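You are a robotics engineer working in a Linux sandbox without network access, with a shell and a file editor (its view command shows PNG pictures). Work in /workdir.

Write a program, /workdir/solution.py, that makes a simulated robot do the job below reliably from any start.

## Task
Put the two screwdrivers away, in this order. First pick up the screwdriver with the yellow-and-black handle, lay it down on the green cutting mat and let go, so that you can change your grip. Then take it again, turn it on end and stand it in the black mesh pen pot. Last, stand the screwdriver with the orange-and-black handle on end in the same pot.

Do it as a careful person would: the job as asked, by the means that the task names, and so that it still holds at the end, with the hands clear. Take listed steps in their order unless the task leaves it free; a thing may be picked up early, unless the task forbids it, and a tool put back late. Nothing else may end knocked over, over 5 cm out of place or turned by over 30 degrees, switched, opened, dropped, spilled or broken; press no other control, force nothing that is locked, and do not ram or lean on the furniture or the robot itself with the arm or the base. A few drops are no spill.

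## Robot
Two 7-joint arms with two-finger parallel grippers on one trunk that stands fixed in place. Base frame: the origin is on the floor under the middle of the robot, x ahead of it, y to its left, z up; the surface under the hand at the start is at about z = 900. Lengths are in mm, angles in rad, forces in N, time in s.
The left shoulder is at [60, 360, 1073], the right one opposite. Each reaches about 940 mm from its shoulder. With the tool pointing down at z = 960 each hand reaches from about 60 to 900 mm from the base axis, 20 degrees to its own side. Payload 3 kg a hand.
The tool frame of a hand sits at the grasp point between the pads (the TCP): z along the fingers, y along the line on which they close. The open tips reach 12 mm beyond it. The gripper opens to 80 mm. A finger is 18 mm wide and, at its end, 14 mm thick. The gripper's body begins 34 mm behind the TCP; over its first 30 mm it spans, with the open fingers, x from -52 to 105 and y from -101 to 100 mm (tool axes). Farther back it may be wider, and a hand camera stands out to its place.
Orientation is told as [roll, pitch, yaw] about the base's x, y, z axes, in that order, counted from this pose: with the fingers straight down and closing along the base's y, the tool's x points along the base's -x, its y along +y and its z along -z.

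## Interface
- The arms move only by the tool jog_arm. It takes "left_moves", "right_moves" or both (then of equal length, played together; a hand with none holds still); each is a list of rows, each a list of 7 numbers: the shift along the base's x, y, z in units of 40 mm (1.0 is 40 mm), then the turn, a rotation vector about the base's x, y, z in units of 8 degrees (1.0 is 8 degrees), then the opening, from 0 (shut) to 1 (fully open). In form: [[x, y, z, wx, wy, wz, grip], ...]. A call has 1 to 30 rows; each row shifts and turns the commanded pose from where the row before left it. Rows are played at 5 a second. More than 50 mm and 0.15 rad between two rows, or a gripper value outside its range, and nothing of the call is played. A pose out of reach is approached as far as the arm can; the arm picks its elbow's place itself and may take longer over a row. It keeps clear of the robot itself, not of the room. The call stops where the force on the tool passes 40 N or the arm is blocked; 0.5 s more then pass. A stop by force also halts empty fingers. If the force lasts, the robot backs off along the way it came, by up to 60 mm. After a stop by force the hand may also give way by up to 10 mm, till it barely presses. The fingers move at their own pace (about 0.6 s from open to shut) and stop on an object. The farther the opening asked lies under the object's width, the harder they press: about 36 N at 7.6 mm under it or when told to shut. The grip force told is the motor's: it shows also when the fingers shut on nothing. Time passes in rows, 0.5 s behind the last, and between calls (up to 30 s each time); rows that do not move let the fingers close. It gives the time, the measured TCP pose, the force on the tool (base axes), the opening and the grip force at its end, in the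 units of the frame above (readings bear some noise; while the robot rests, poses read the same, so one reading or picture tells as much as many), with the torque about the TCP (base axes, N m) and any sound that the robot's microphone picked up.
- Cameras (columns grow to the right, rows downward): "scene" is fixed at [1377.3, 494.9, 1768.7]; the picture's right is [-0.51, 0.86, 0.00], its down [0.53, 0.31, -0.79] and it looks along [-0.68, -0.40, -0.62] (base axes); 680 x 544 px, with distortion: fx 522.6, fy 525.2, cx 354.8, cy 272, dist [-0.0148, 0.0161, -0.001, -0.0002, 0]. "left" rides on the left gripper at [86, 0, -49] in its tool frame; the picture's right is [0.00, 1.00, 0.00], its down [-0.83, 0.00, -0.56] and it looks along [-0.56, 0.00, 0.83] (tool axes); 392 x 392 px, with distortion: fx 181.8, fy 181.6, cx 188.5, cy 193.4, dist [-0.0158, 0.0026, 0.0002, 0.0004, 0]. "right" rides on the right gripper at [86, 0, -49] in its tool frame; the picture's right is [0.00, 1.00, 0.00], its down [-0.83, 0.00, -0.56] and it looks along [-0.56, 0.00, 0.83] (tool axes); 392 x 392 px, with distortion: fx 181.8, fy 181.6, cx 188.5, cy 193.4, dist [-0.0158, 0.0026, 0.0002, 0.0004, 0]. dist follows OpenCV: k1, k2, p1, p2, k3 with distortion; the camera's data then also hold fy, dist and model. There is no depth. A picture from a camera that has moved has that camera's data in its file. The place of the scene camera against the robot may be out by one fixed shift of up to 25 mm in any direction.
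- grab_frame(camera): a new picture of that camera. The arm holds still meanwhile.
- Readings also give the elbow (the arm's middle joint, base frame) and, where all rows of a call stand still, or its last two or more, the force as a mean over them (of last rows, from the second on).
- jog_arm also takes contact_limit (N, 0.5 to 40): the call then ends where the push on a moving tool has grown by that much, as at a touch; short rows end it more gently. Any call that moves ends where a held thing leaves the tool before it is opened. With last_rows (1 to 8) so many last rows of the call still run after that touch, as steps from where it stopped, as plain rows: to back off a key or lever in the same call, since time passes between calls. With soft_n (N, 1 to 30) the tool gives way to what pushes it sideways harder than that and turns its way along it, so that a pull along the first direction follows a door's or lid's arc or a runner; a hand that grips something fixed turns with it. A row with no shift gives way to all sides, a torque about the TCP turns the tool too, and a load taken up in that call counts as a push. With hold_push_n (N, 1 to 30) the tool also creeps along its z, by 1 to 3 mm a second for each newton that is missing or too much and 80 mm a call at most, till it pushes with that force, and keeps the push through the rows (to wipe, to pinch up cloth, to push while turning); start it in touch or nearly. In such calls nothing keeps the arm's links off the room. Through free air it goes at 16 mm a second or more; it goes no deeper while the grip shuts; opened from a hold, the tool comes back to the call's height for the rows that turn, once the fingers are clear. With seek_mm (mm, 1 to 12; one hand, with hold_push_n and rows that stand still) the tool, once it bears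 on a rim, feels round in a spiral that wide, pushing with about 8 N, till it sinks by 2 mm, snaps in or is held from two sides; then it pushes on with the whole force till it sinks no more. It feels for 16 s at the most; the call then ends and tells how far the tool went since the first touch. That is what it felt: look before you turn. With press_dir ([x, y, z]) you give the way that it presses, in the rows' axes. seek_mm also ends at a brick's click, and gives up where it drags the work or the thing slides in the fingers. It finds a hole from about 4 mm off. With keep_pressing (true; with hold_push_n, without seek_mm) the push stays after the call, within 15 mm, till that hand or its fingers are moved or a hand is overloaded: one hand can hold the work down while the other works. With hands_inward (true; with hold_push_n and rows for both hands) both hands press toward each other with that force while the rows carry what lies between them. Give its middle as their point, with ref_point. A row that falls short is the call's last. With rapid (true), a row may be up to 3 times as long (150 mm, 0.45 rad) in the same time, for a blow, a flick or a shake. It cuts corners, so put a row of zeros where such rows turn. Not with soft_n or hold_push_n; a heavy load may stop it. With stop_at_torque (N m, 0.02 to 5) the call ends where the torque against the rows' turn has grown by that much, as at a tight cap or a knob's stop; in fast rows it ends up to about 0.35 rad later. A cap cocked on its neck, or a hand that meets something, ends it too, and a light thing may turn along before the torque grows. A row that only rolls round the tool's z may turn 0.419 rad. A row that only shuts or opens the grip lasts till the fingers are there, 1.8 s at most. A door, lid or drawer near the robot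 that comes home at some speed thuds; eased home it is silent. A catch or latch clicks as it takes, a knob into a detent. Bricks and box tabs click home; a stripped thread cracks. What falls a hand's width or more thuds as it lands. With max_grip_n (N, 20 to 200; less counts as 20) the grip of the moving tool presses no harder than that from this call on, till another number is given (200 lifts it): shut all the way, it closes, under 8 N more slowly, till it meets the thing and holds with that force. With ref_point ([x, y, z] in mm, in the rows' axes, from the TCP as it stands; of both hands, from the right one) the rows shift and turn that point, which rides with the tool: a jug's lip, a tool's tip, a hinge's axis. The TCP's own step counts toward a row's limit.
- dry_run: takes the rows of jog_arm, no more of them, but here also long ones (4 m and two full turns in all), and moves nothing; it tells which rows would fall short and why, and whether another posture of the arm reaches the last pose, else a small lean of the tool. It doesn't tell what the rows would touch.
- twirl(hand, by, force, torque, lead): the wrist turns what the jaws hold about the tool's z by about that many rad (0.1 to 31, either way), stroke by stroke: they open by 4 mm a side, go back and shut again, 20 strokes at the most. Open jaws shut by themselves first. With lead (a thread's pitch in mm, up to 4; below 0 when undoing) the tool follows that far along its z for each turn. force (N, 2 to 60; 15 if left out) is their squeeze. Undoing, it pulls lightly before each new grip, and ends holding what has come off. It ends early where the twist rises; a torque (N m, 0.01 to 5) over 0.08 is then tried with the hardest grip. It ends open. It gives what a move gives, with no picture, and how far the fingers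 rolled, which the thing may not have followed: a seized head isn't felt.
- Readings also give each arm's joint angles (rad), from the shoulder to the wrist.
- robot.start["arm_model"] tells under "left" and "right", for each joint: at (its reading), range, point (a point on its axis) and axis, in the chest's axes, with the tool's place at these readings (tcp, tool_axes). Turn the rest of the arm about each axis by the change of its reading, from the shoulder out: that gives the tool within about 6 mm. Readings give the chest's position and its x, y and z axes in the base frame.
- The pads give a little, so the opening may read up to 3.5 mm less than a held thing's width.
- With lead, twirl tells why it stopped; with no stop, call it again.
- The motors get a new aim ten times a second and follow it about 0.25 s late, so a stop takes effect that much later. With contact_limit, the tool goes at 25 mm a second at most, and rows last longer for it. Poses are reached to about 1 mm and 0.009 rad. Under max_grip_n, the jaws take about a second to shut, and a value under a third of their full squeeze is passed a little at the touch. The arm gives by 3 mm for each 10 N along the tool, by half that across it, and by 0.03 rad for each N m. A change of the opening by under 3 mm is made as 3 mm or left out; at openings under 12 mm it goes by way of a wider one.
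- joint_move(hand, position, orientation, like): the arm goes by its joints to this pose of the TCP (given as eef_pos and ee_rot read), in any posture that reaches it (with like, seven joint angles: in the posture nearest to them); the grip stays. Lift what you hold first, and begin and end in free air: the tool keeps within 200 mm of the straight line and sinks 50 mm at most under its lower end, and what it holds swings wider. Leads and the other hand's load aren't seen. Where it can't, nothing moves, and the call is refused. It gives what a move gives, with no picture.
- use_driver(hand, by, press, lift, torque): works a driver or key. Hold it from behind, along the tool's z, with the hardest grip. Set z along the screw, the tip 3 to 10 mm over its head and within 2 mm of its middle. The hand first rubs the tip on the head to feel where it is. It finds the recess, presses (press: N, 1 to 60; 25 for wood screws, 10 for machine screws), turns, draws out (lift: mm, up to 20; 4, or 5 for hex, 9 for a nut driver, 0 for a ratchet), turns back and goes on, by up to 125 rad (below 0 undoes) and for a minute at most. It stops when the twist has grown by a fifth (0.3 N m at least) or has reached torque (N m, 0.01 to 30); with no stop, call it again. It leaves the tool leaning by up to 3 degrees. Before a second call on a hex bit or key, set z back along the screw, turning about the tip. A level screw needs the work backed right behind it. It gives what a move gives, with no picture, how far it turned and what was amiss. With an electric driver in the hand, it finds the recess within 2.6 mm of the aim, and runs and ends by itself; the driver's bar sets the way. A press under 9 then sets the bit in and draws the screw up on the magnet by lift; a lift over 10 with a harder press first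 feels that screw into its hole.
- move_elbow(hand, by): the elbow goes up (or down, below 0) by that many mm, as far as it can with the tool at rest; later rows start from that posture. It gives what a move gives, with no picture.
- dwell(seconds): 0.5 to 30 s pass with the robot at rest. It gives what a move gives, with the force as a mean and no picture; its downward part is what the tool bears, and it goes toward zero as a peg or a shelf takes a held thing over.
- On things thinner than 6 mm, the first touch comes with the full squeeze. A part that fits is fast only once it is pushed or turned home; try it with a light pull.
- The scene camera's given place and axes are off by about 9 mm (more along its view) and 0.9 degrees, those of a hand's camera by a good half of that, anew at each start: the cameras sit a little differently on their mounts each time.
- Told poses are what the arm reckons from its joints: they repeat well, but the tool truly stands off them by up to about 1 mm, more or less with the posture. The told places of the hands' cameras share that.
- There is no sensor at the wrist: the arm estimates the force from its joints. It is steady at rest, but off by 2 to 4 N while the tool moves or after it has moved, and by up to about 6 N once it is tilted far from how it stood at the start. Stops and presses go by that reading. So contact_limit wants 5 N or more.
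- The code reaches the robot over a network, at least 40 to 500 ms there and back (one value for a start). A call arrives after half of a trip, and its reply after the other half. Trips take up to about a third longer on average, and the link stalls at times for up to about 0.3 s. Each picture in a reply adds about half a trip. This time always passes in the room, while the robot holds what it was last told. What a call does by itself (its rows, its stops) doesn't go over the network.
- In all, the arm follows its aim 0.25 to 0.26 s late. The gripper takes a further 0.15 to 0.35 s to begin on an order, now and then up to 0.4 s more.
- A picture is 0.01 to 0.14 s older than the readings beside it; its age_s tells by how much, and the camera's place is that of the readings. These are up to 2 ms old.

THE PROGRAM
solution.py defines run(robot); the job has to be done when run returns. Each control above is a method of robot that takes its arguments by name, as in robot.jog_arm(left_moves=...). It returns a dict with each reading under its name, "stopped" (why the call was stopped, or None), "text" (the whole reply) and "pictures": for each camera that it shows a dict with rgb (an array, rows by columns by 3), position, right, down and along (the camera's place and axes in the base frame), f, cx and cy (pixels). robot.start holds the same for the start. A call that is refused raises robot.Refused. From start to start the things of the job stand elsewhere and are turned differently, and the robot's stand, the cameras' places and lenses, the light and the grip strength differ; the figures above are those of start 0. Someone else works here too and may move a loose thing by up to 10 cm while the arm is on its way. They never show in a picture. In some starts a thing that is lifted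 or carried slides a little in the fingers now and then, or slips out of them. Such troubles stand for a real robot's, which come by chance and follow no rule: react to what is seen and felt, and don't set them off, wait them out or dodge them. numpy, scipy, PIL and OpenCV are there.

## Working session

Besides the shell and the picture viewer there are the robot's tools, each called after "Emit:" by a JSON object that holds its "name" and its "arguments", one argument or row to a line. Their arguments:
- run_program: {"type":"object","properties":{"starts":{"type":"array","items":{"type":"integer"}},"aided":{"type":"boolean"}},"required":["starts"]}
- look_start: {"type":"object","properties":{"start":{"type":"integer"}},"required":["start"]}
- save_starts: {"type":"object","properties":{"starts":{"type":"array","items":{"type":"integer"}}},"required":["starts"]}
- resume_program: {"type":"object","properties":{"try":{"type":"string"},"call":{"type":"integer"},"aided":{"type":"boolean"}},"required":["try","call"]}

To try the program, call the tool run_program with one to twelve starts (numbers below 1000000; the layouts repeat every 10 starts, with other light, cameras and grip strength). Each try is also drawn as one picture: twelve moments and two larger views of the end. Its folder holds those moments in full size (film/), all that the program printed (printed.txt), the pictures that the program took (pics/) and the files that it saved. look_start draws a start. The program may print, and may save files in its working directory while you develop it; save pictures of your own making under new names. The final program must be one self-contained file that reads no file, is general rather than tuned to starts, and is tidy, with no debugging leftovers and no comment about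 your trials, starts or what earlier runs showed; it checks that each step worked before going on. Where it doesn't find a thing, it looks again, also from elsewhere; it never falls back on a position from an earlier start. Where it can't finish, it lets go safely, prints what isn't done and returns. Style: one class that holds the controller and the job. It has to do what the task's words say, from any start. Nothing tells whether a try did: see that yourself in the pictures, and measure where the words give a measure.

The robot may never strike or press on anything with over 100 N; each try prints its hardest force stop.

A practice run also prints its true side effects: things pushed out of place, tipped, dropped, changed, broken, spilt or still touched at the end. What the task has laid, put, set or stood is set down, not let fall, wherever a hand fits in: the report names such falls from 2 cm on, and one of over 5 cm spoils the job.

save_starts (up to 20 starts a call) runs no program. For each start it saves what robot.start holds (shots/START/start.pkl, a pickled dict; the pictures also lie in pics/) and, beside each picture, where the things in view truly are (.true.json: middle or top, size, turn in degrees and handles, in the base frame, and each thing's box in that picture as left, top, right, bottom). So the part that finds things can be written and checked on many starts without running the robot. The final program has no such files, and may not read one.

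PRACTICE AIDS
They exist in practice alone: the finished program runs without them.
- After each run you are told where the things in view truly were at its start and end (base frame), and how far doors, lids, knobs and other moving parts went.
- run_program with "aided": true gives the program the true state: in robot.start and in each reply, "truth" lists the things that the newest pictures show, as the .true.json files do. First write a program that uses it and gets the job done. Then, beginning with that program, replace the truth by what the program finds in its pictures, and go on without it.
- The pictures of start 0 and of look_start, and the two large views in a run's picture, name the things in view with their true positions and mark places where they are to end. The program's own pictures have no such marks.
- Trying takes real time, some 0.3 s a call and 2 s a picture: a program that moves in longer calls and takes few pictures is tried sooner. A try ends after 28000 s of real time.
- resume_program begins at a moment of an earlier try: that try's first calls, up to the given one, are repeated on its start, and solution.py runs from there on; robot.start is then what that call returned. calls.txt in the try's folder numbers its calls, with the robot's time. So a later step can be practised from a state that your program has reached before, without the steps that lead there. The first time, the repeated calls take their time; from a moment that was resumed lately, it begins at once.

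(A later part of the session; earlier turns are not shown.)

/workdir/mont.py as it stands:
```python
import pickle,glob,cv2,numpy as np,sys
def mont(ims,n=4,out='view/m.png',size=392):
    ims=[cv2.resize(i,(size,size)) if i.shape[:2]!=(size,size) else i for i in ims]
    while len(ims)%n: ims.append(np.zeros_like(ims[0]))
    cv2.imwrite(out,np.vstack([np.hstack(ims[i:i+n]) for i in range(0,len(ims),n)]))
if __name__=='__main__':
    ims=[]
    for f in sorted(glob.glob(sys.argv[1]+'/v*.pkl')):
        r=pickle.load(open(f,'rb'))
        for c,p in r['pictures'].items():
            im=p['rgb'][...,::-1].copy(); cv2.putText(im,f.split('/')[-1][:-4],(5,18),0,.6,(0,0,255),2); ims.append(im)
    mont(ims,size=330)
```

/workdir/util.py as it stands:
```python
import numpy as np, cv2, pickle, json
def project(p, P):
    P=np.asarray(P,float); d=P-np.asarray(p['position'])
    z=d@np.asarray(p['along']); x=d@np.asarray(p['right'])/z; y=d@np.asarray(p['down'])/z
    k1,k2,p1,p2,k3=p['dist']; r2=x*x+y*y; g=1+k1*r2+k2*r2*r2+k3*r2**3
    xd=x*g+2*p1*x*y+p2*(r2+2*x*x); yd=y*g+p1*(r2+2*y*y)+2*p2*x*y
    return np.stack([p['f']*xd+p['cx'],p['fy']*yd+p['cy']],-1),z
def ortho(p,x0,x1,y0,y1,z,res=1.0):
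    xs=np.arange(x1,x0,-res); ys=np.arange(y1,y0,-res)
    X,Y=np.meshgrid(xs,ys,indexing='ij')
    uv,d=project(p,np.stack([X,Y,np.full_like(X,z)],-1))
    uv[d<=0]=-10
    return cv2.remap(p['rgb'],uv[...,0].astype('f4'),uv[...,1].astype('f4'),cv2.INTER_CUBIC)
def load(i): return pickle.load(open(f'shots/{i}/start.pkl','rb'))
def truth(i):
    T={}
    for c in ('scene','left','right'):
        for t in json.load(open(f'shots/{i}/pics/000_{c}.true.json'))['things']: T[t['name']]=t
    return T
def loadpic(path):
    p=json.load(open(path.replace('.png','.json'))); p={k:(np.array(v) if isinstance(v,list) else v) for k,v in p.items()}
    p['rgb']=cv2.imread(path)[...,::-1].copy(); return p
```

```bash
cd /workdir && mkdir -p src && cat > src/head.py <<'EOF'
"""Put the two screwdrivers away in the mesh pen pot.

The yellow one is first carried by its handle to a bare part of the cutting mat and let go there.
Each screwdriver is then taken by its shaft, turned on end and stood in the pot on its heavy
handle, while the other hand's camera watches. Lengths are in mm, in the robot's base frame.
"""
from types import SimpleNamespace

import cv2
import numpy as np
from scipy.optimize import least_squares
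from scipy.spatial.transform import Rotation

EX, EY, UP = np.eye(3)
STILL = np.zeros(3)
TOOL_DOWN = np.diag([-1.0, 1.0, -1.0])
SIDE = {"left": 1, "right": -1}
OTHER = {"left": "right", "right": "left"}

BENCH_Z = 900.0
MAT_THICKNESS = 3.0
POT_RADIUS = 40.0
POT_HEIGHT = 98.0
POT_BAND = 7.0
POT_FLOOR_Z = BENCH_Z + 3.5

# A screwdriver is told by its butt and the way its tip points. The handle has three bands,
# each a list of (distance from the butt, radius): coloured butt, black grip, coloured neck.
DRIVERS = {
    "yellow": SimpleNamespace(length=214.0, hue=(40.0, 72.0)),
    "orange": SimpleNamespace(length=204.0, hue=(10.0, 32.0)),
}
BANDS = (
    ((0.0, 6.0), (4.0, 11.5), (10.0, 15.0), (16.5, 16.0)),
    ((16.5, 16.0), (45.0, 16.0), (65.0, 14.6), (82.5, 12.3)),
    ((82.5, 12.3), (100.0, 12.8), (105.0, 11.5), (107.5, 8.0)),
)
HANDLE_RADIUS = 15.5
NECK_AT = 95.0


def unit(vector):
    vector = np.asarray(vector, float)
    return vector / np.linalg.norm(vector, axis=-1, keepdims=True)


def level(angle):
    """Horizontal unit vector(s) at this azimuth."""
    angle = np.asarray(angle, float)
    return np.stack([np.cos(angle), np.sin(angle), np.zeros_like(angle)], -1)


def azimuth(vector):
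    return np.arctan2(vector[..., 1], vector[..., 0])


def wrap(angle):
    return (angle + np.pi) % (2 * np.pi) - np.pi


def turn(rotation_vector):
    return Rotation.from_rotvec(rotation_vector).as_matrix()


def frame(x_hint, z_axis):
    """Axes (as columns) with z as given and x as near to the hint as can be."""
    z = unit(z_axis)
    y = unit(np.cross(z, x_hint))
    return np.stack([np.cross(y, z), y, z], -1)


def at_height(point, z):
    return np.array([point[0], point[1], z], float)


def gap(a, b):
    """Horizontal distance."""
    return np.linalg.norm((np.asarray(a) - np.asarray(b))[..., :2], axis=-1)


def grid(*axes):
    return np.stack(np.meshgrid(*axes, indexing="ij"), -1).reshape(-1, len(axes)).astype(float)


def ramp(value, low, high):
    return np.clip((value - low) / (high - low), 0.0, 1.0)


def project(view, points):
    """Pixel places and depths of points in a view."""
    local = (np.asarray(points, float) - view.eye) @ view.axes
    depth = local[..., 2]
    flat = np.clip(local[..., :2] / np.maximum(depth, 1.0)[..., None], -3.0, 3.0)
    r2 = np.minimum((flat ** 2).sum(-1, keepdims=True), 2.5)
    return flat * (1 + view.dist[0] * r2 + view.dist[1] * r2 ** 2) * view.focal + view.centre, depth


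def hit(view, pixels, z):
    """Where the rays through these pixels meet the level z."""
    flat = (np.asarray(pixels, float) - view.centre) / view.focal
    r2 = (flat ** 2).sum(-1, keepdims=True)
    flat = flat / (1 + view.dist[0] * r2 + view.dist[1] * r2 ** 2)
    rays = np.concatenate([flat, np.ones_like(r2)], -1) @ view.axes.T
    return view.eye + rays * (z - view.eye[2]) / np.minimum(rays[..., 2:], -1e-3)


def sample(image, pixels, outside=0.0):
    """Bilinear values of a one-channel image at pixel places."""
    flat = np.asarray(pixels, np.float32).reshape(-1, 2)
    padded = np.zeros((-(-len(flat) // 1024) * 1024, 2), np.float32)
    padded[:len(flat)] = flat
    values = cv2.remap(image, padded.reshape(-1, 1024, 2), None, cv2.INTER_LINEAR, borderValue=outside)
    return values.ravel()[:len(flat)].reshape(np.shape(pixels)[:-1])


EOF
cat > src/see.py <<'EOF'
    # ------------------------------------------------------------------ pictures

    def develop(self, camera, picture):
        """A picture as a view: white-balanced against the bench, with its cue maps and camera."""
        rgb = picture["rgb"].astype(np.float32)
        pixels = rgb[::3, ::3].reshape(-1, 3)
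        level_of = pixels.min(1)
        low, high = np.percentile(level_of, [72, 94])
        rgb /= np.maximum(np.median(pixels[(level_of >= low) & (level_of <= high)], 0), 1.0)
        smooth = cv2.GaussianBlur(rgb, (0, 0), 0.7)
        hue, saturation, value = cv2.split(cv2.cvtColor(smooth, cv2.COLOR_RGB2HSV))
        chroma = saturation * value
        green = ramp((smooth[..., 1] - smooth[..., 0]) / (value + 0.05), 0.08, 0.2)
        view = SimpleNamespace(
            camera=camera, rgb=rgb, light=smooth.mean(2), ground=None,
            dark=ramp(value, 0.62, 0.42) * ramp(chroma, 0.22, 0.12) * (1 - green),
            colour={name: ramp(chroma, 0.08, 0.36) * ramp(saturation, 0.2, 0.35)
                    * ramp(hue, kind.hue[0] - 4, kind.hue[0]) * ramp(hue, kind.hue[1] + 4, kind.hue[1])
                    for name, kind in DRIVERS.items()},
            told_eye=np.array(picture["position"], float),
            told_axes=np.column_stack([picture["right"], picture["down"], picture["along"]]),
            focal=np.array([picture["f"], picture.get("fy", picture["f"])], float),
            centre=np.array([picture["cx"], picture["cy"]], float),
            dist=np.array(picture.get("dist", [0.0, 0.0]), float))
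        return self.remount(view, self.mount[camera])

    @staticmethod
    def remount(view, mount):
        """Sets a view's camera to its told place, corrected by a shift and turn in its own axes."""
        view.eye = view.told_eye + view.told_axes @ mount[:3]
        view.axes = view.told_axes @ turn(mount[3:])
        return view

    # ------------------------------------------------------------------ seeing the pot

    @staticmethod
    def pot_match(view, feet):
        """For each trial foot point: how well a dark rim ring and a dark base disc show there."""
        feet = np.asarray(feet, float).reshape(-1, 1, 3)
        out = level(np.linspace(0, 2 * np.pi, 48, endpoint=False))
        middle = feet.mean((0, 1))

        def across(ring, width):
            """Pixel steps across a ring's outline, outward."""
            pixels, depth = project(view, middle + ring)
            along = unit(np.roll(pixels, -1, 0) - np.roll(pixels, 1, 0))
            normal = along[:, ::-1] * [1, -1]
            normal *= np.sign(np.sum(normal * (pixels - pixels.mean(0))))
            return normal * (1.0 + width * view.focal[0] / np.maximum(depth, 30.0))[:, None]

        def light(pixels):
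            return sample(view.light, pixels, np.nan)

        ring = out * (POT_RADIUS - 1.0) + UP * (POT_HEIGHT - POT_BAND / 2)
        pixels, step = project(view, feet + ring)[0], across(ring, 3.0)
        rim = np.minimum(light(pixels + step), light(pixels - step)) - light(pixels)
        facing = np.sum(out * (view.eye - middle - out * POT_RADIUS), -1) > 0
        ring = out * (POT_RADIUS - 0.5) + UP * np.where(facing, 0.0, POT_BAND)[:, None]
        pixels, step = project(view, feet + ring)[0], across(ring, 0.5)
        base = light(pixels + step) - light(pixels - step)
        return [np.maximum(np.nan_to_num(cue), -0.02).mean(1) for cue in (rim, base)]

    def fit_pot(self, view, foot, reach, free_height):
        """The pot's best foot point within reach of a guess, and how well it matches."""
        step = max(reach / 6.0, 0.5)
        while True:
            span = np.arange(-reach, reach + step / 2, step)
            toward = (view.eye - foot) / np.linalg.norm(view.eye - foot)
            depths = span[::2] * 1.5 if free_height else [0.0]
            steps = grid(span, span, depths)
            feet = foot + steps * [1, 1, 0] + steps[:, 2:] * toward
            rim, base = self.pot_match(view, feet)
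            best = np.argmax(rim + base)
            foot = feet[best]
            if step < 0.3:
                return SimpleNamespace(foot=foot, rim=rim[best], base=base[best], match=rim[best] + base[best])
            reach, step = 4 * step / 2.5, step / 2.5

    def see_pot(self, view, free_height=False):
        """The pot as this view shows it, or None."""
        xs, ys = np.arange(120.0, 820.0, 4.0), np.arange(-700.0, 700.0, 4.0)
        spots = grid(xs, ys, [BENCH_Z + 3])
        pixels, depth = project(view, spots)
        plan = np.where(depth > 40, sample(view.light, pixels, 0.5), 0.5).reshape(len(xs), len(ys))
        radius = 4.0 * np.hypot(*np.mgrid[-15:16, -15:16])
        disc, around = (np.float32(mask / mask.sum()) for mask in (radius < 34, (radius > 46) & (radius < 58)))
        inside = cv2.filter2D(plan, -1, disc)
        blot = 1 - inside / np.maximum(cv2.filter2D(plan, -1, around), 0.05)
        peaks = np.flatnonzero((blot == cv2.dilate(blot, np.ones((13, 13)))) & (blot > 0.25) & (inside < 0.5))
        peaks = peaks[np.argsort(-blot.ravel()[peaks])][:6]
        fits = [self.fit_pot(view, at_height(spots[peak], BENCH_Z), 15.0, free_height) for peak in peaks]
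        fits = [fit for fit in fits if fit.rim > 0.08 and fit.base > 0.08]
        return max(fits, key=lambda fit: fit.match, default=None)

    @staticmethod
    def solve_mount(views, feet):
        """The camera's error on its mount that makes several sightings of the pot agree."""
        sightings = [(foot - view.eye) @ view.axes for view, foot in zip(views, feet)]

        def misses(x):
            out = [x[:3] / 5.0, x[3:6] / 0.007]
            for view, sighting in zip(views, sightings):
                miss = ((at_height(x[6:], BENCH_Z) - view.told_eye) @ view.told_axes - x[:3]) @ turn(x[3:6]) - sighting
                ray = unit(sighting)
                out.append((miss - 0.6 * ray * (miss @ ray)) / 0.7)
            return np.concatenate(out)

        result = least_squares(misses, np.r_[np.zeros(6), feet[0][:2]], x_scale=[1, 1, 1, .003, .003, .003, 1, 1])
        return result.x[:6], at_height(result.x[6:], BENCH_Z), np.abs(result.fun[6:]).max() * 0.7

    # ------------------------------------------------------------------ seeing a screwdriver

    @staticmethod
    def outlines(view, butt, way):
        """The pixel outlines of a handle's three bands, with their numbers, farthest first."""
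        axes = frame(EX if abs(way[0]) < 0.7 else EY, way)
        circle = level(np.linspace(0, 2 * np.pi, 20, endpoint=False)) @ axes.T
        rings = np.array(BANDS)
        pixels = project(view, butt + rings[..., 0, None, None] * way + rings[..., 1, None, None] * circle)[0]
        abeam = (view.eye - butt) @ way
        distance = np.maximum(rings[:, 0, 0] - abeam, abeam - rings[:, -1, 0])
        return [(band, cv2.convexHull(np.float32(pixels[band].reshape(-1, 2)))[:, 0]) for band in np.argsort(-distance)]

    def render(self, view, butt, way, box):
        """The shares of coloured and of black handle in each pixel of a box (left, top, right, bottom)."""
        fine = 3
        size = box[2:] - box[:2]
        canvas = np.zeros((size[1] * fine, size[0] * fine, 2), np.uint8)
        for band, outline in self.outlines(view, butt, way):
            corners = np.int32(np.round(((outline - box[:2] + 0.5) * fine - 0.5) * 16))
            cv2.fillConvexPoly(canvas, corners, (0, 255) if band == 1 else (255, 0), cv2.LINE_8, 4)
        small = cv2.resize(canvas, tuple(map(int, size)), interpolation=cv2.INTER_AREA)
        return cv2.split(cv2.GaussianBlur(np.float32(small) / 255, (0, 0), 0.9))

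    def fit_driver(self, name, views, butt, way, freedoms):
        """Refines a screwdriver's pose along the given freedoms, each a (shift, turn about the neck).

        The result's match is the worst overlap of the expected and the seen colour in a view, and
        its black the least share of the grip that looks black.
        """
        shifts, turns = np.array(freedoms).transpose(1, 0, 2)
        shots = []
        for view in views:
            corners = np.concatenate([outline for _, outline in self.outlines(view, butt, way)])
            margin = 5 + 0.12 * np.ptp(corners, axis=0).max()
            box = np.int32(np.clip(np.r_[corners.min(0) - margin, corners.max(0) + margin], 0,
                                   view.light.shape[::-1] * 2))
            if min(box[2:] - box[:2]) < 6:
                return SimpleNamespace(butt=butt, way=way, match=0.0, black=0.0)
            crop = np.s_[box[1]:box[3], box[0]:box[2]]
            shots.append((view, box, view.colour[name][crop], view.dark[crop]))

        def pose(x):
            turned = turn(x @ turns / 60.0) @ way
            return butt + NECK_AT * (way - turned) + x @ shifts, turned

        def misses(x):
            out = [0.05 * x]
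            for view, box, colour, dark in shots:
                paint, black = self.render(view, *pose(x), box)
                out += [(paint - colour).ravel(), 0.5 * (black * (1 - dark)).ravel()]
            return np.concatenate(out)

        x = np.zeros(len(freedoms))
        now = misses(x)
        for _ in range(20):
            slopes = np.column_stack([misses(x + nudge) - misses(x - nudge) for nudge in np.eye(len(x)) * 0.5])
            step = -np.linalg.solve(slopes.T @ slopes, slopes.T @ now)
            trials = [(misses(x + step * gain), x + step * gain) for gain in (0.5, 1.0, 2.5)]
            better, moved = min(trials, key=lambda trial: trial[0] @ trial[0])
            if better @ better > now @ now * 0.9995:
                break
            now, x = better, moved
        fit = SimpleNamespace(butt=pose(x)[0], way=pose(x)[1], match=1.0, black=1.0)
        for view, box, colour, dark in shots:
            paint, black = self.render(view, fit.butt, fit.way, box)
            near = cv2.dilate(paint + black, np.ones((7, 7))) > 0.1
            fit.match = min(fit.match, np.minimum(paint, colour).sum() / (np.maximum(paint, colour)[near].sum() + 5))
            fit.black = min(fit.black, (black * dark).sum() / (black.sum() + 1))
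        return fit

    @staticmethod
    def driver_match(name, view, butts, ways):
        """A quick score for many trial poses: colour on butt and neck, black between them."""
        def along(image, *places):
            points = butts[:, None] + np.array(places)[:, None] * ways[:, None]
            toward = view.eye - points
            outward = unit(toward - np.sum(toward * ways[:, None], -1, keepdims=True) * ways[:, None])
            return sample(image, project(view, points + 9.0 * outward)[0]).mean(1)

        colour = cv2.GaussianBlur(view.colour[name], (0, 0), 1.0)
        return (along(colour, 88, 95, 102) + 0.7 * along(colour, 3, 7)
                + along(view.dark, 26, 38, 50, 62, 72) - 0.5 * along(colour, 120, 130))

    def see_lying(self, name, view):
        """A screwdriver that lies on the bench or the mat, as this view shows it, or None."""
        count, _, stats, centres = cv2.connectedComponentsWithStats(np.uint8(view.colour[name] > 0.5))
        ways = level(np.radians(np.arange(0, 360, 5)))
        trials = []
        for blob in range(1, count):
            neck = hit(view, centres[blob], BENCH_Z + HANDLE_RADIUS + 5)
            area = stats[blob, cv2.CC_STAT_AREA] * (project(view, neck)[1] / view.focal[0]) ** 2
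            if 150 < area < 2500 and np.linalg.norm(neck - view.eye) < 2000:
                butts = at_height(neck, BENCH_Z + HANDLE_RADIUS) - NECK_AT * ways
                scores = self.driver_match(name, view, butts, ways)
                trials.append((scores.max(), butts[scores.argmax()], ways[scores.argmax()]))
        trials.sort(key=lambda trial: -trial[0])
        fits = [self.fit_driver(name, [view], butt, way, [(EX, STILL), (EY, STILL), (STILL, UP)])
                for score, butt, way in trials[:3] if score > 1.2]
        fits = [fit for fit in fits if fit.match > 0.4 and fit.black > 0.6]
        return max(fits, key=lambda fit: fit.match + fit.black, default=None)

EOF
cat > ptest.py <<'EOF'
import glob,pickle,time,sys
exec(open('src/head.py').read()+"class P:\n"+open('src/see.py').read())
from util import truth,load
def pic(f):
    r=pickle.load(open(f,'rb')); return list(r['pictures'].items())[0]
if __name__=='__main__':
  for st in (1,2,3,5,6,7):
    p=P(); p.mount={c:np.zeros(6) for c in ('left','right','scene')}; T=truth(st); pot=at_height(T['pen pot']['centre'],900)
    for h in ('left','right'):
        vs=[];fs=[];s=''
        for f in sorted(glob.glob(f'runs/005_start{st}/v*_{h}_*.pkl')):
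            v=p.develop(*pic(f)); t=time.time(); r=p.see_pot(v,True); tag=f.split('_')[-1][:-4]
            if r is None: s+=f' {tag}:-'; continue
            s+=f' {tag}:{r.rim:.2f}/{r.base:.2f}'+('' if gap(r.foot,pot)<25 else '!!')
            if tag in('pot','obs'): vs.append(v); fs.append(r.foot)
        m,foot,res=p.solve_mount(vs,fs); p.mount[h]=m
        print(st,h,np.round(m[:3],1),np.round(np.degrees(m[3:]),2),'pot err',np.round(foot-pot,1)[:2],'res %.1f'%res,s)
        s=''
        for f in sorted(glob.glob(f'runs/005_start{st}/v*_{h}_*.pkl')):
            v=p.develop(*pic(f)); tag=f.split('_')[-1][:-4]
            for n,tn in (('yellow','flat screwdriver'),('orange','cross screwdriver')):
                r=p.see_lying(n,v); t=T[tn]; d=level(np.radians(t['yaw'])); b=np.array(t['centre'])-d*t['size'][0]/2
                if r is not None: e=r.butt+r.way*60-b-d*60; s+=f" {tag}.{n[0]}:{e@d:.1f},{e@np.cross(UP,d):.1f},{np.degrees(wrap(azimuth(r.way)-azimuth(d))):.0f}d m{r.match:.2f}/{r.black:.2f}"
        print('    ',s)
EOF
time python3 ptest.py
```

```text
1 left [ 1.7  2.5 -4.5] [-0.38  0.23 -0.1 ] pot err [-0.1 -1.5] res 0.6  survey:0.12/0.37 pot:0.31/0.28 pot:0.31/0.27 obs:0.16/0.32 top:- mat:-
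      survey.y:-4.6,3.1,-1d m0.73/0.87 pot.y:-4.9,1.3,-1d m0.73/0.88 pot.y:-6.8,2.5,-3d m0.68/0.91 pot.o:-6.8,2.8,0d m0.80/0.89 obs.y:-25.3,6.5,174d m0.55/0.97 obs.o:-13.1,1.6,-2d m0.76/0.78 top.y:-3.9,1.9,-1d m0.79/0.92 mat.y:-3.2,1.9,-3d m0.79/0.93
1 right [0.  0.  1.2] [-0. -0.  0.] pot err [-5.5  0.3] res 0.1  survey:- pot:0.34/0.29 pot:- obs:- top:-
      survey.o:1.0,0.6,0d m0.64/0.82 pot.y:-4.5,12.9,-8d m0.55/0.95 pot.o:0.5,6.0,1d m0.77/0.88 pot.y:-0.0,5.5,-0d m0.76/0.88 pot.o:2.4,3.8,1d m0.77/0.88 obs.y:-0.3,5.5,-1d m0.75/0.89 obs.o:2.1,3.8,1d m0.78/0.88 top.y:-0.3,5.6,-0d m0.76/0.88 top.o:2.2,3.7,1d m0.78/0.88
2 left [-0.8 -1.4 -4.6] [-0.    0.15 -0.1 ] pot err [ 0.7 -0.1] res 1.0  survey:0.27/0.41 pot:0.39/0.29 pot:0.37/0.29 obs:0.33/0.34 top:0.32/0.32 mat:-
      survey.y:-1.2,-0.4,0d m0.74/0.85 pot.y:-2.6,-1.8,-2d m0.78/0.92 pot.y:-2.7,-2.2,-2d m0.77/0.72 obs.y:-16.1,-0.9,180d m0.65/0.78 obs.o:28.0,29.9,-98d m0.57/0.91 top.y:-1.8,-0.3,0d m0.79/0.90
2 right [ 2.1 -0.1 -3.5] [-0.07  0.13 -0.05] pot err [ 0.2 -0.5] res 0.5  survey:0.18/0.42 pot:0.31/0.37 pot:0.41/0.31 obs:0.33/0.35 top:-
      survey.o:-2.0,-0.5,-2d m0.61/0.83 pot.y:-79.7,22.8,-42d m0.41/0.77 pot.o:34.3,30.7,-94d m0.87/0.84 pot.y:-0.7,-2.8,-3d m0.77/0.91 obs.y:-1.2,-2.5,-6d m0.74/0.86 top.o:-2.6,0.3,-0d m0.69/0.88
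3 left [ 4.8 -0.1 -4. ] [ 0.17  0.31 -0.08] pot err [ 0.7 -1.1] res 0.8  survey:0.32/0.39 pot:0.46/0.33 pot:0.41/0.32 obs:0.37/0.36 top:- mat:-
      survey.y:-0.7,1.1,1d m0.75/0.83 pot.o:-1.8,-0.0,-1d m0.70/0.85 obs.o:-4.9,2.1,2d m0.67/0.66 top.y:-1.1,0.5,-0d m0.75/0.85 mat.y:-4.1,2.9,-0d m0.72/0.82 mat.o:-708.0,-107.9,177d m0.40/0.67
3 right [-4.9 -2.6  0.7] [ 0.17 -0.26  0.06] pot err [ 0.7 -0.1] res 0.8  survey:0.36/0.41 pot:0.33/0.31 pot:0.41/0.31 obs:0.40/0.37 top:-
      survey.o:-3.0,0.3,-1d m0.67/0.83 pot.y:652.8,505.4,126d m0.45/0.87 pot.o:-5.1,-2.4,-1d m0.65/0.81 pot.o:-16.8,-9.1,165d m0.60/0.62 obs.y:-0.4,3.4,5d m0.73/0.75 top.o:-3.7,0.9,-1d m0.71/0.87
5 left [-2.8  1.1  3.3] [ 0.02 -0.06  0.02] pot err [-1.7 -0.6] res 0.4  survey:- pot:0.23/0.31 pot:- obs:0.24/0.29 top:- mat:-
      survey.y:-4.1,-1.6,1d m0.74/0.84 pot.o:453.2,-542.2,32d m0.47/0.87 pot.o:-4.8,3.0,-3d m0.84/0.96 obs.o:-19.7,4.0,175d m0.76/0.86 top.y:-2.7,-1.6,-1d m0.79/0.88 mat.y:-6.0,0.3,4d m0.91/0.96 mat.o:375.0,-540.4,-56d m0.81/0.66
5 right [0.  1.9 2. ] [-0.07  0.   -0.  ] pot err [-2.2 -5.4] res 0.1  survey:0.31/0.45 pot:- pot:- obs:0.38/0.34 top:0.11/0.18
      survey.o:-448.9,-205.8,11d m0.77/0.90 pot.o:-6.5,-0.7,-3d m0.86/0.98 pot.o:-27.9,4.2,171d m0.45/0.96 obs.y:-0.2,-7.8,0d m0.72/0.65 top.o:-8.6,-0.9,-1d m0.76/0.90
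6 left [-2.9  0.8  6.1] [ 0.02 -0.07  0.01] pot err [0.7 1.5] res 0.5  survey:- pot:0.30/0.34 pot:- obs:0.26/0.34 top:- mat:-
      survey.y:-3.7,-0.8,-2d m0.71/0.86 pot.y:-4.3,5.0,-3d m0.85/0.96 pot.o:-10.2,12.1,-11d m0.42/0.61 pot.o:-5.0,1.4,0d m0.66/0.86 obs.o:622.6,-174.1,120d m0.52/0.93 top.y:-3.6,1.1,-1d m0.78/0.90 mat.y:-4.5,0.9,1d m0.75/0.88
6 right [-0.1 -0.6  7. ] [ 0.02  0.05 -0.02] pot err [-1.7  2.3] res 0.4  survey:0.33/0.41 pot:- pot:0.43/0.31 obs:0.31/0.35 top:-
      survey.o:-4.6,-1.2,-1d m0.68/0.84 pot.o:-5.1,1.7,1d m0.65/0.85 pot.o:-49.4,-34.3,95d m0.50/0.97 obs.y:-0.9,-3.2,-1d m0.76/0.77 obs.o:-7.9,-1.2,4d m0.64/0.94 top.o:-4.6,-0.7,-1d m0.72/0.87
7 left [1.2 1.1 1.7] [-0.04  0.04 -0.  ] pot err [2.3 0.3] res 0.3  survey:0.10/0.33 pot:0.36/0.28 pot:0.35/0.28 obs:0.35/0.28 top:0.14/0.16 mat:-
      survey.y:-1.8,1.4,-2d m0.72/0.91 pot.y:0.3,-2.1,-3d m0.75/0.91 pot.y:-0.2,-2.2,-3d m0.75/0.90 obs.y:-0.2,-2.5,-3d m0.75/0.91 top.y:-0.9,-0.0,-1d m0.79/0.92 mat.o:-446.4,-705.8,-127d m0.43/0.70
7 right [ 2.2 -1.1  3. ] [-0.18  0.19 -0.07] pot err [0.5 0.4] res 0.4  survey:0.32/0.40 pot:0.39/0.27 pot:0.39/0.29 obs:0.35/0.32 top:-
      survey.y:-6.5,3.1,-1d m0.74/0.85 survey.o:-3.1,-0.4,-0d m0.67/0.85 pot.y:-39.4,31.5,-113d m0.60/0.96 pot.y:-4.2,-0.1,-2d m0.76/0.91 obs.y:-1.4,5.3,4d m0.69/0.85 top.o:-3.5,-0.4,1d m0.72/0.89
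real	0m14.805s
user	0m18.142s
sys	0m0.773s
```

```bash
cd /workdir && cat > dbg1.py <<'EOF'
from ptest import *
from mont import mont
ims=[]
for st,n in ((5,4),(5,8),(5,9),(6,4),(6,8),(5,1),(1,10),(3,11)):
    f=glob.glob(f'runs/005_start{st}/v{n:02d}_*.pkl')[0]; c,pc=pic(f)
    im=pc['rgb'][...,::-1].copy(); cv2.putText(im,f[9:-4],(5,18),0,.6,(0,0,255),2); ims.append(im)
mont(ims,size=300)
EOF
python3 dbg1.py
```

```text
(no output)
```

View /workdir/view/m.png

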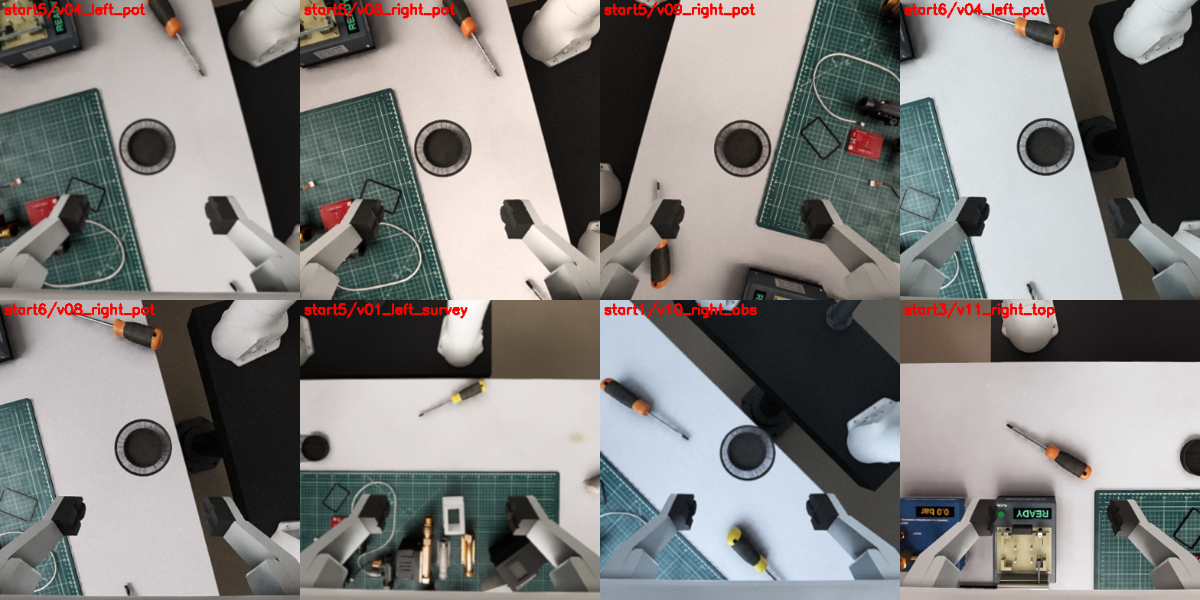

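```bash
cd /workdir; cat src/head.py; cat src/see.py
```

```text
"""Put the two screwdrivers away in the mesh pen pot.

The yellow one is first carried by its handle to a bare part of the cutting mat and let go there.
Each screwdriver is then taken by its shaft, turned on end and stood in the pot on its heavy
handle, while the other hand's camera watches. Lengths are in mm, in the robot's base frame.
"""
from types import SimpleNamespace

import cv2
import numpy as np
from scipy.optimize import least_squares
from scipy.spatial.transform import Rotation

EX, EY, UP = np.eye(3)
STILL = np.zeros(3)
TOOL_DOWN = np.diag([-1.0, 1.0, -1.0])
SIDE = {"left": 1, "right": -1}
OTHER = {"left": "right", "right": "left"}

BENCH_Z = 900.0
MAT_THICKNESS = 3.0
POT_RADIUS = 40.0
POT_HEIGHT = 98.0
POT_BAND = 7.0
POT_FLOOR_Z = BENCH_Z + 3.5

# A screwdriver is told by its butt and the way its tip points. The handle has three bands,
# each a list of (distance from the butt, radius): coloured butt, black grip, coloured neck.
DRIVERS = {
    "yellow": SimpleNamespace(length=214.0, hue=(40.0, 72.0)),
    "orange": SimpleNamespace(length=204.0, hue=(10.0, 32.0)),
}
BANDS = (
    ((0.0, 6.0), (4.0, 11.5), (10.0, 15.0), (16.5, 16.0)),
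    ((16.5, 16.0), (45.0, 16.0), (65.0, 14.6), (82.5, 12.3)),
    ((82.5, 12.3), (100.0, 12.8), (105.0, 11.5), (107.5, 8.0)),
)
HANDLE_RADIUS = 15.5
NECK_AT = 95.0


def unit(vector):
    vector = np.asarray(vector, float)
    return vector / np.linalg.norm(vector, axis=-1, keepdims=True)


def level(angle):
    """Horizontal unit vector(s) at this azimuth."""
    angle = np.asarray(angle, float)
    return np.stack([np.cos(angle), np.sin(angle), np.zeros_like(angle)], -1)


def azimuth(vector):
    return np.arctan2(vector[..., 1], vector[..., 0])


def wrap(angle):
    return (angle + np.pi) % (2 * np.pi) - np.pi


def turn(rotation_vector):
    return Rotation.from_rotvec(rotation_vector).as_matrix()


def frame(x_hint, z_axis):
    """Axes (as columns) with z as given and x as near to the hint as can be."""
    z = unit(z_axis)
    y = unit(np.cross(z, x_hint))
    return np.stack([np.cross(y, z), y, z], -1)


def at_height(point, z):
    return np.array([point[0], point[1], z], float)


def gap(a, b):
    """Horizontal distance."""
    return np.linalg.norm((np.asarray(a) - np.asarray(b))[..., :2], axis=-1)


def grid(*axes):
    return np.stack(np.meshgrid(*axes, indexing="ij"), -1).reshape(-1, len(axes)).astype(float)


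def ramp(value, low, high):
    return np.clip((value - low) / (high - low), 0.0, 1.0)


def project(view, points):
    """Pixel places and depths of points in a view."""
    local = (np.asarray(points, float) - view.eye) @ view.axes
    depth = local[..., 2]
    flat = np.clip(local[..., :2] / np.maximum(depth, 1.0)[..., None], -3.0, 3.0)
    r2 = np.minimum((flat ** 2).sum(-1, keepdims=True), 2.5)
    return flat * (1 + view.dist[0] * r2 + view.dist[1] * r2 ** 2) * view.focal + view.centre, depth


def hit(view, pixels, z):
    """Where the rays through these pixels meet the level z."""
    flat = (np.asarray(pixels, float) - view.centre) / view.focal
    r2 = (flat ** 2).sum(-1, keepdims=True)
    flat = flat / (1 + view.dist[0] * r2 + view.dist[1] * r2 ** 2)
    rays = np.concatenate([flat, np.ones_like(r2)], -1) @ view.axes.T
    return view.eye + rays * (z - view.eye[2]) / np.minimum(rays[..., 2:], -1e-3)


def sample(image, pixels, outside=0.0):
    """Bilinear values of a one-channel image at pixel places."""
    flat = np.asarray(pixels, np.float32).reshape(-1, 2)
    padded = np.zeros((-(-len(flat) // 1024) * 1024, 2), np.float32)
    padded[:len(flat)] = flat
    values = cv2.remap(image, padded.reshape(-1, 1024, 2), None, cv2.INTER_LINEAR, borderValue=outside)
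    return values.ravel()[:len(flat)].reshape(np.shape(pixels)[:-1])


    # ------------------------------------------------------------------ pictures

    def develop(self, camera, picture):
        """A picture as a view: white-balanced against the bench, with its cue maps and camera."""
        rgb = picture["rgb"].astype(np.float32)
        pixels = rgb[::3, ::3].reshape(-1, 3)
        level_of = pixels.min(1)
        low, high = np.percentile(level_of, [72, 94])
        rgb /= np.maximum(np.median(pixels[(level_of >= low) & (level_of <= high)], 0), 1.0)
        smooth = cv2.GaussianBlur(rgb, (0, 0), 0.7)
        hue, saturation, value = cv2.split(cv2.cvtColor(smooth, cv2.COLOR_RGB2HSV))
        chroma = saturation * value
        green = ramp((smooth[..., 1] - smooth[..., 0]) / (value + 0.05), 0.08, 0.2)
        view = SimpleNamespace(
            camera=camera, rgb=rgb, light=smooth.mean(2), ground=None,
            dark=ramp(value, 0.62, 0.42) * ramp(chroma, 0.22, 0.12) * (1 - green),
            colour={name: ramp(chroma, 0.08, 0.36) * ramp(saturation, 0.2, 0.35)
                    * ramp(hue, kind.hue[0] - 4, kind.hue[0]) * ramp(hue, kind.hue[1] + 4, kind.hue[1])
                    for name, kind in DRIVERS.items()},
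            told_eye=np.array(picture["position"], float),
            told_axes=np.column_stack([picture["right"], picture["down"], picture["along"]]),
            focal=np.array([picture["f"], picture.get("fy", picture["f"])], float),
            centre=np.array([picture["cx"], picture["cy"]], float),
            dist=np.array(picture.get("dist", [0.0, 0.0]), float))
        return self.remount(view, self.mount[camera])

    @staticmethod
    def remount(view, mount):
        """Sets a view's camera to its told place, corrected by a shift and turn in its own axes."""
        view.eye = view.told_eye + view.told_axes @ mount[:3]
        view.axes = view.told_axes @ turn(mount[3:])
        return view

    # ------------------------------------------------------------------ seeing the pot

    @staticmethod
    def pot_match(view, feet):
        """For each trial foot point: how well a dark rim ring and a dark base disc show there."""
        feet = np.asarray(feet, float).reshape(-1, 1, 3)
        out = level(np.linspace(0, 2 * np.pi, 48, endpoint=False))
        middle = feet.mean((0, 1))

        def across(ring, width):
            """Pixel steps across a ring's outline, outward."""
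            pixels, depth = project(view, middle + ring)
            along = unit(np.roll(pixels, -1, 0) - np.roll(pixels, 1, 0))
            normal = along[:, ::-1] * [1, -1]
            normal *= np.sign(np.sum(normal * (pixels - pixels.mean(0))))
            return normal * (1.0 + width * view.focal[0] / np.maximum(depth, 30.0))[:, None]

        def light(pixels):
            return sample(view.light, pixels, np.nan)

        ring = out * (POT_RADIUS - 1.0) + UP * (POT_HEIGHT - POT_BAND / 2)
        pixels, step = project(view, feet + ring)[0], across(ring, 3.0)
        rim = np.minimum(light(pixels + step), light(pixels - step)) - light(pixels)
        facing = np.sum(out * (view.eye - middle - out * POT_RADIUS), -1) > 0
        ring = out * (POT_RADIUS - 0.5) + UP * np.where(facing, 0.0, POT_BAND)[:, None]
        pixels, step = project(view, feet + ring)[0], across(ring, 0.5)
        base = light(pixels + step) - light(pixels - step)
        return [np.maximum(np.nan_to_num(cue), -0.02).mean(1) for cue in (rim, base)]

    def fit_pot(self, view, foot, reach, free_height):
        """The pot's best foot point within reach of a guess, and how well it matches."""
        step = max(reach / 6.0, 0.5)
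        while True:
            span = np.arange(-reach, reach + step / 2, step)
            toward = (view.eye - foot) / np.linalg.norm(view.eye - foot)
            depths = span[::2] * 1.5 if free_height else [0.0]
            steps = grid(span, span, depths)
            feet = foot + steps * [1, 1, 0] + steps[:, 2:] * toward
            rim, base = self.pot_match(view, feet)
            best = np.argmax(rim + base)
            foot = feet[best]
            if step < 0.3:
                return SimpleNamespace(foot=foot, rim=rim[best], base=base[best], match=rim[best] + base[best])
            reach, step = 4 * step / 2.5, step / 2.5

    def see_pot(self, view, free_height=False):
        """The pot as this view shows it, or None."""
        xs, ys = np.arange(120.0, 820.0, 4.0), np.arange(-700.0, 700.0, 4.0)
        spots = grid(xs, ys, [BENCH_Z + 3])
        pixels, depth = project(view, spots)
        plan = np.where(depth > 40, sample(view.light, pixels, 0.5), 0.5).reshape(len(xs), len(ys))
        radius = 4.0 * np.hypot(*np.mgrid[-15:16, -15:16])
        disc, around = (np.float32(mask / mask.sum()) for mask in (radius < 34, (radius > 46) & (radius < 58)))
        inside = cv2.filter2D(plan, -1, disc)
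        blot = 1 - inside / np.maximum(cv2.filter2D(plan, -1, around), 0.05)
        peaks = np.flatnonzero((blot == cv2.dilate(blot, np.ones((13, 13)))) & (blot > 0.25) & (inside < 0.5))
        peaks = peaks[np.argsort(-blot.ravel()[peaks])][:6]
        fits = [self.fit_pot(view, at_height(spots[peak], BENCH_Z), 15.0, free_height) for peak in peaks]
        fits = [fit for fit in fits if fit.rim > 0.08 and fit.base > 0.08]
        return max(fits, key=lambda fit: fit.match, default=None)

    @staticmethod
    def solve_mount(views, feet):
        """The camera's error on its mount that makes several sightings of the pot agree."""
        sightings = [(foot - view.eye) @ view.axes for view, foot in zip(views, feet)]

        def misses(x):
            out = [x[:3] / 5.0, x[3:6] / 0.007]
            for view, sighting in zip(views, sightings):
                miss = ((at_height(x[6:], BENCH_Z) - view.told_eye) @ view.told_axes - x[:3]) @ turn(x[3:6]) - sighting
                ray = unit(sighting)
                out.append((miss - 0.6 * ray * (miss @ ray)) / 0.7)
            return np.concatenate(out)

        result = least_squares(misses, np.r_[np.zeros(6), feet[0][:2]], x_scale=[1, 1, 1, .003, .003, .003, 1, 1])
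        return result.x[:6], at_height(result.x[6:], BENCH_Z), np.abs(result.fun[6:]).max() * 0.7

    # ------------------------------------------------------------------ seeing a screwdriver

    @staticmethod
    def outlines(view, butt, way):
        """The pixel outlines of a handle's three bands, with their numbers, farthest first."""
        axes = frame(EX if abs(way[0]) < 0.7 else EY, way)
        circle = level(np.linspace(0, 2 * np.pi, 20, endpoint=False)) @ axes.T
        rings = np.array(BANDS)
        pixels = project(view, butt + rings[..., 0, None, None] * way + rings[..., 1, None, None] * circle)[0]
        abeam = (view.eye - butt) @ way
        distance = np.maximum(rings[:, 0, 0] - abeam, abeam - rings[:, -1, 0])
        return [(band, cv2.convexHull(np.float32(pixels[band].reshape(-1, 2)))[:, 0]) for band in np.argsort(-distance)]

    def render(self, view, butt, way, box):
        """The shares of coloured and of black handle in each pixel of a box (left, top, right, bottom)."""
        fine = 3
        size = box[2:] - box[:2]
        canvas = np.zeros((size[1] * fine, size[0] * fine, 2), np.uint8)
        for band, outline in self.outlines(view, butt, way):
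            corners = np.int32(np.round(((outline - box[:2] + 0.5) * fine - 0.5) * 16))
            cv2.fillConvexPoly(canvas, corners, (0, 255) if band == 1 else (255, 0), cv2.LINE_8, 4)
        small = cv2.resize(canvas, tuple(map(int, size)), interpolation=cv2.INTER_AREA)
        return cv2.split(cv2.GaussianBlur(np.float32(small) / 255, (0, 0), 0.9))

    def fit_driver(self, name, views, butt, way, freedoms):
        """Refines a screwdriver's pose along the given freedoms, each a (shift, turn about the neck).

        The result's match is the worst overlap of the expected and the seen colour in a view, and
        its black the least share of the grip that looks black.
        """
        shifts, turns = np.array(freedoms).transpose(1, 0, 2)
        shots = []
        for view in views:
            corners = np.concatenate([outline for _, outline in self.outlines(view, butt, way)])
            margin = 5 + 0.12 * np.ptp(corners, axis=0).max()
            box = np.int32(np.clip(np.r_[corners.min(0) - margin, corners.max(0) + margin], 0,
                                   view.light.shape[::-1] * 2))
            if min(box[2:] - box[:2]) < 6:
                return SimpleNamespace(butt=butt, way=way, match=0.0, black=0.0)
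            crop = np.s_[box[1]:box[3], box[0]:box[2]]
            shots.append((view, box, view.colour[name][crop], view.dark[crop]))

        def pose(x):
            turned = turn(x @ turns / 60.0) @ way
            return butt + NECK_AT * (way - turned) + x @ shifts, turned

        def misses(x):
            out = [0.05 * x]
            for view, box, colour, dark in shots:
                paint, black = self.render(view, *pose(x), box)
                out += [(paint - colour).ravel(), 0.5 * (black * (1 - dark)).ravel()]
            return np.concatenate(out)

        x = np.zeros(len(freedoms))
        now = misses(x)
        for _ in range(20):
            slopes = np.column_stack([misses(x + nudge) - misses(x - nudge) for nudge in np.eye(len(x)) * 0.5])
            step = -np.linalg.solve(slopes.T @ slopes, slopes.T @ now)
            trials = [(misses(x + step * gain), x + step * gain) for gain in (0.5, 1.0, 2.5)]
            better, moved = min(trials, key=lambda trial: trial[0] @ trial[0])
            if better @ better > now @ now * 0.9995:
                break
            now, x = better, moved
        fit = SimpleNamespace(butt=pose(x)[0], way=pose(x)[1], match=1.0, black=1.0)
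        for view, box, colour, dark in shots:
            paint, black = self.render(view, fit.butt, fit.way, box)
            near = cv2.dilate(paint + black, np.ones((7, 7))) > 0.1
            fit.match = min(fit.match, np.minimum(paint, colour).sum() / (np.maximum(paint, colour)[near].sum() + 5))
            fit.black = min(fit.black, (black * dark).sum() / (black.sum() + 1))
        return fit

    @staticmethod
    def driver_match(name, view, butts, ways):
        """A quick score for many trial poses: colour on butt and neck, black between them."""
        def along(image, *places):
            points = butts[:, None] + np.array(places)[:, None] * ways[:, None]
            toward = view.eye - points
            outward = unit(toward - np.sum(toward * ways[:, None], -1, keepdims=True) * ways[:, None])
            return sample(image, project(view, points + 9.0 * outward)[0]).mean(1)

        colour = cv2.GaussianBlur(view.colour[name], (0, 0), 1.0)
        return (along(colour, 88, 95, 102) + 0.7 * along(colour, 3, 7)
                + along(view.dark, 26, 38, 50, 62, 72) - 0.5 * along(colour, 120, 130))

    def see_lying(self, name, view):
        """A screwdriver that lies on the bench or the mat, as this view shows it, or None."""
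        count, _, stats, centres = cv2.connectedComponentsWithStats(np.uint8(view.colour[name] > 0.5))
        ways = level(np.radians(np.arange(0, 360, 5)))
        trials = []
        for blob in range(1, count):
            neck = hit(view, centres[blob], BENCH_Z + HANDLE_RADIUS + 5)
            area = stats[blob, cv2.CC_STAT_AREA] * (project(view, neck)[1] / view.focal[0]) ** 2
            if 150 < area < 2500 and np.linalg.norm(neck - view.eye) < 2000:
                butts = at_height(neck, BENCH_Z + HANDLE_RADIUS) - NECK_AT * ways
                scores = self.driver_match(name, view, butts, ways)
                trials.append((scores.max(), butts[scores.argmax()], ways[scores.argmax()]))
        trials.sort(key=lambda trial: -trial[0])
        fits = [self.fit_driver(name, [view], butt, way, [(EX, STILL), (EY, STILL), (STILL, UP)])
                for score, butt, way in trials[:3] if score > 1.2]
        fits = [fit for fit in fits if fit.match > 0.4 and fit.black > 0.6]
        return max(fits, key=lambda fit: fit.match + fit.black, default=None)
```

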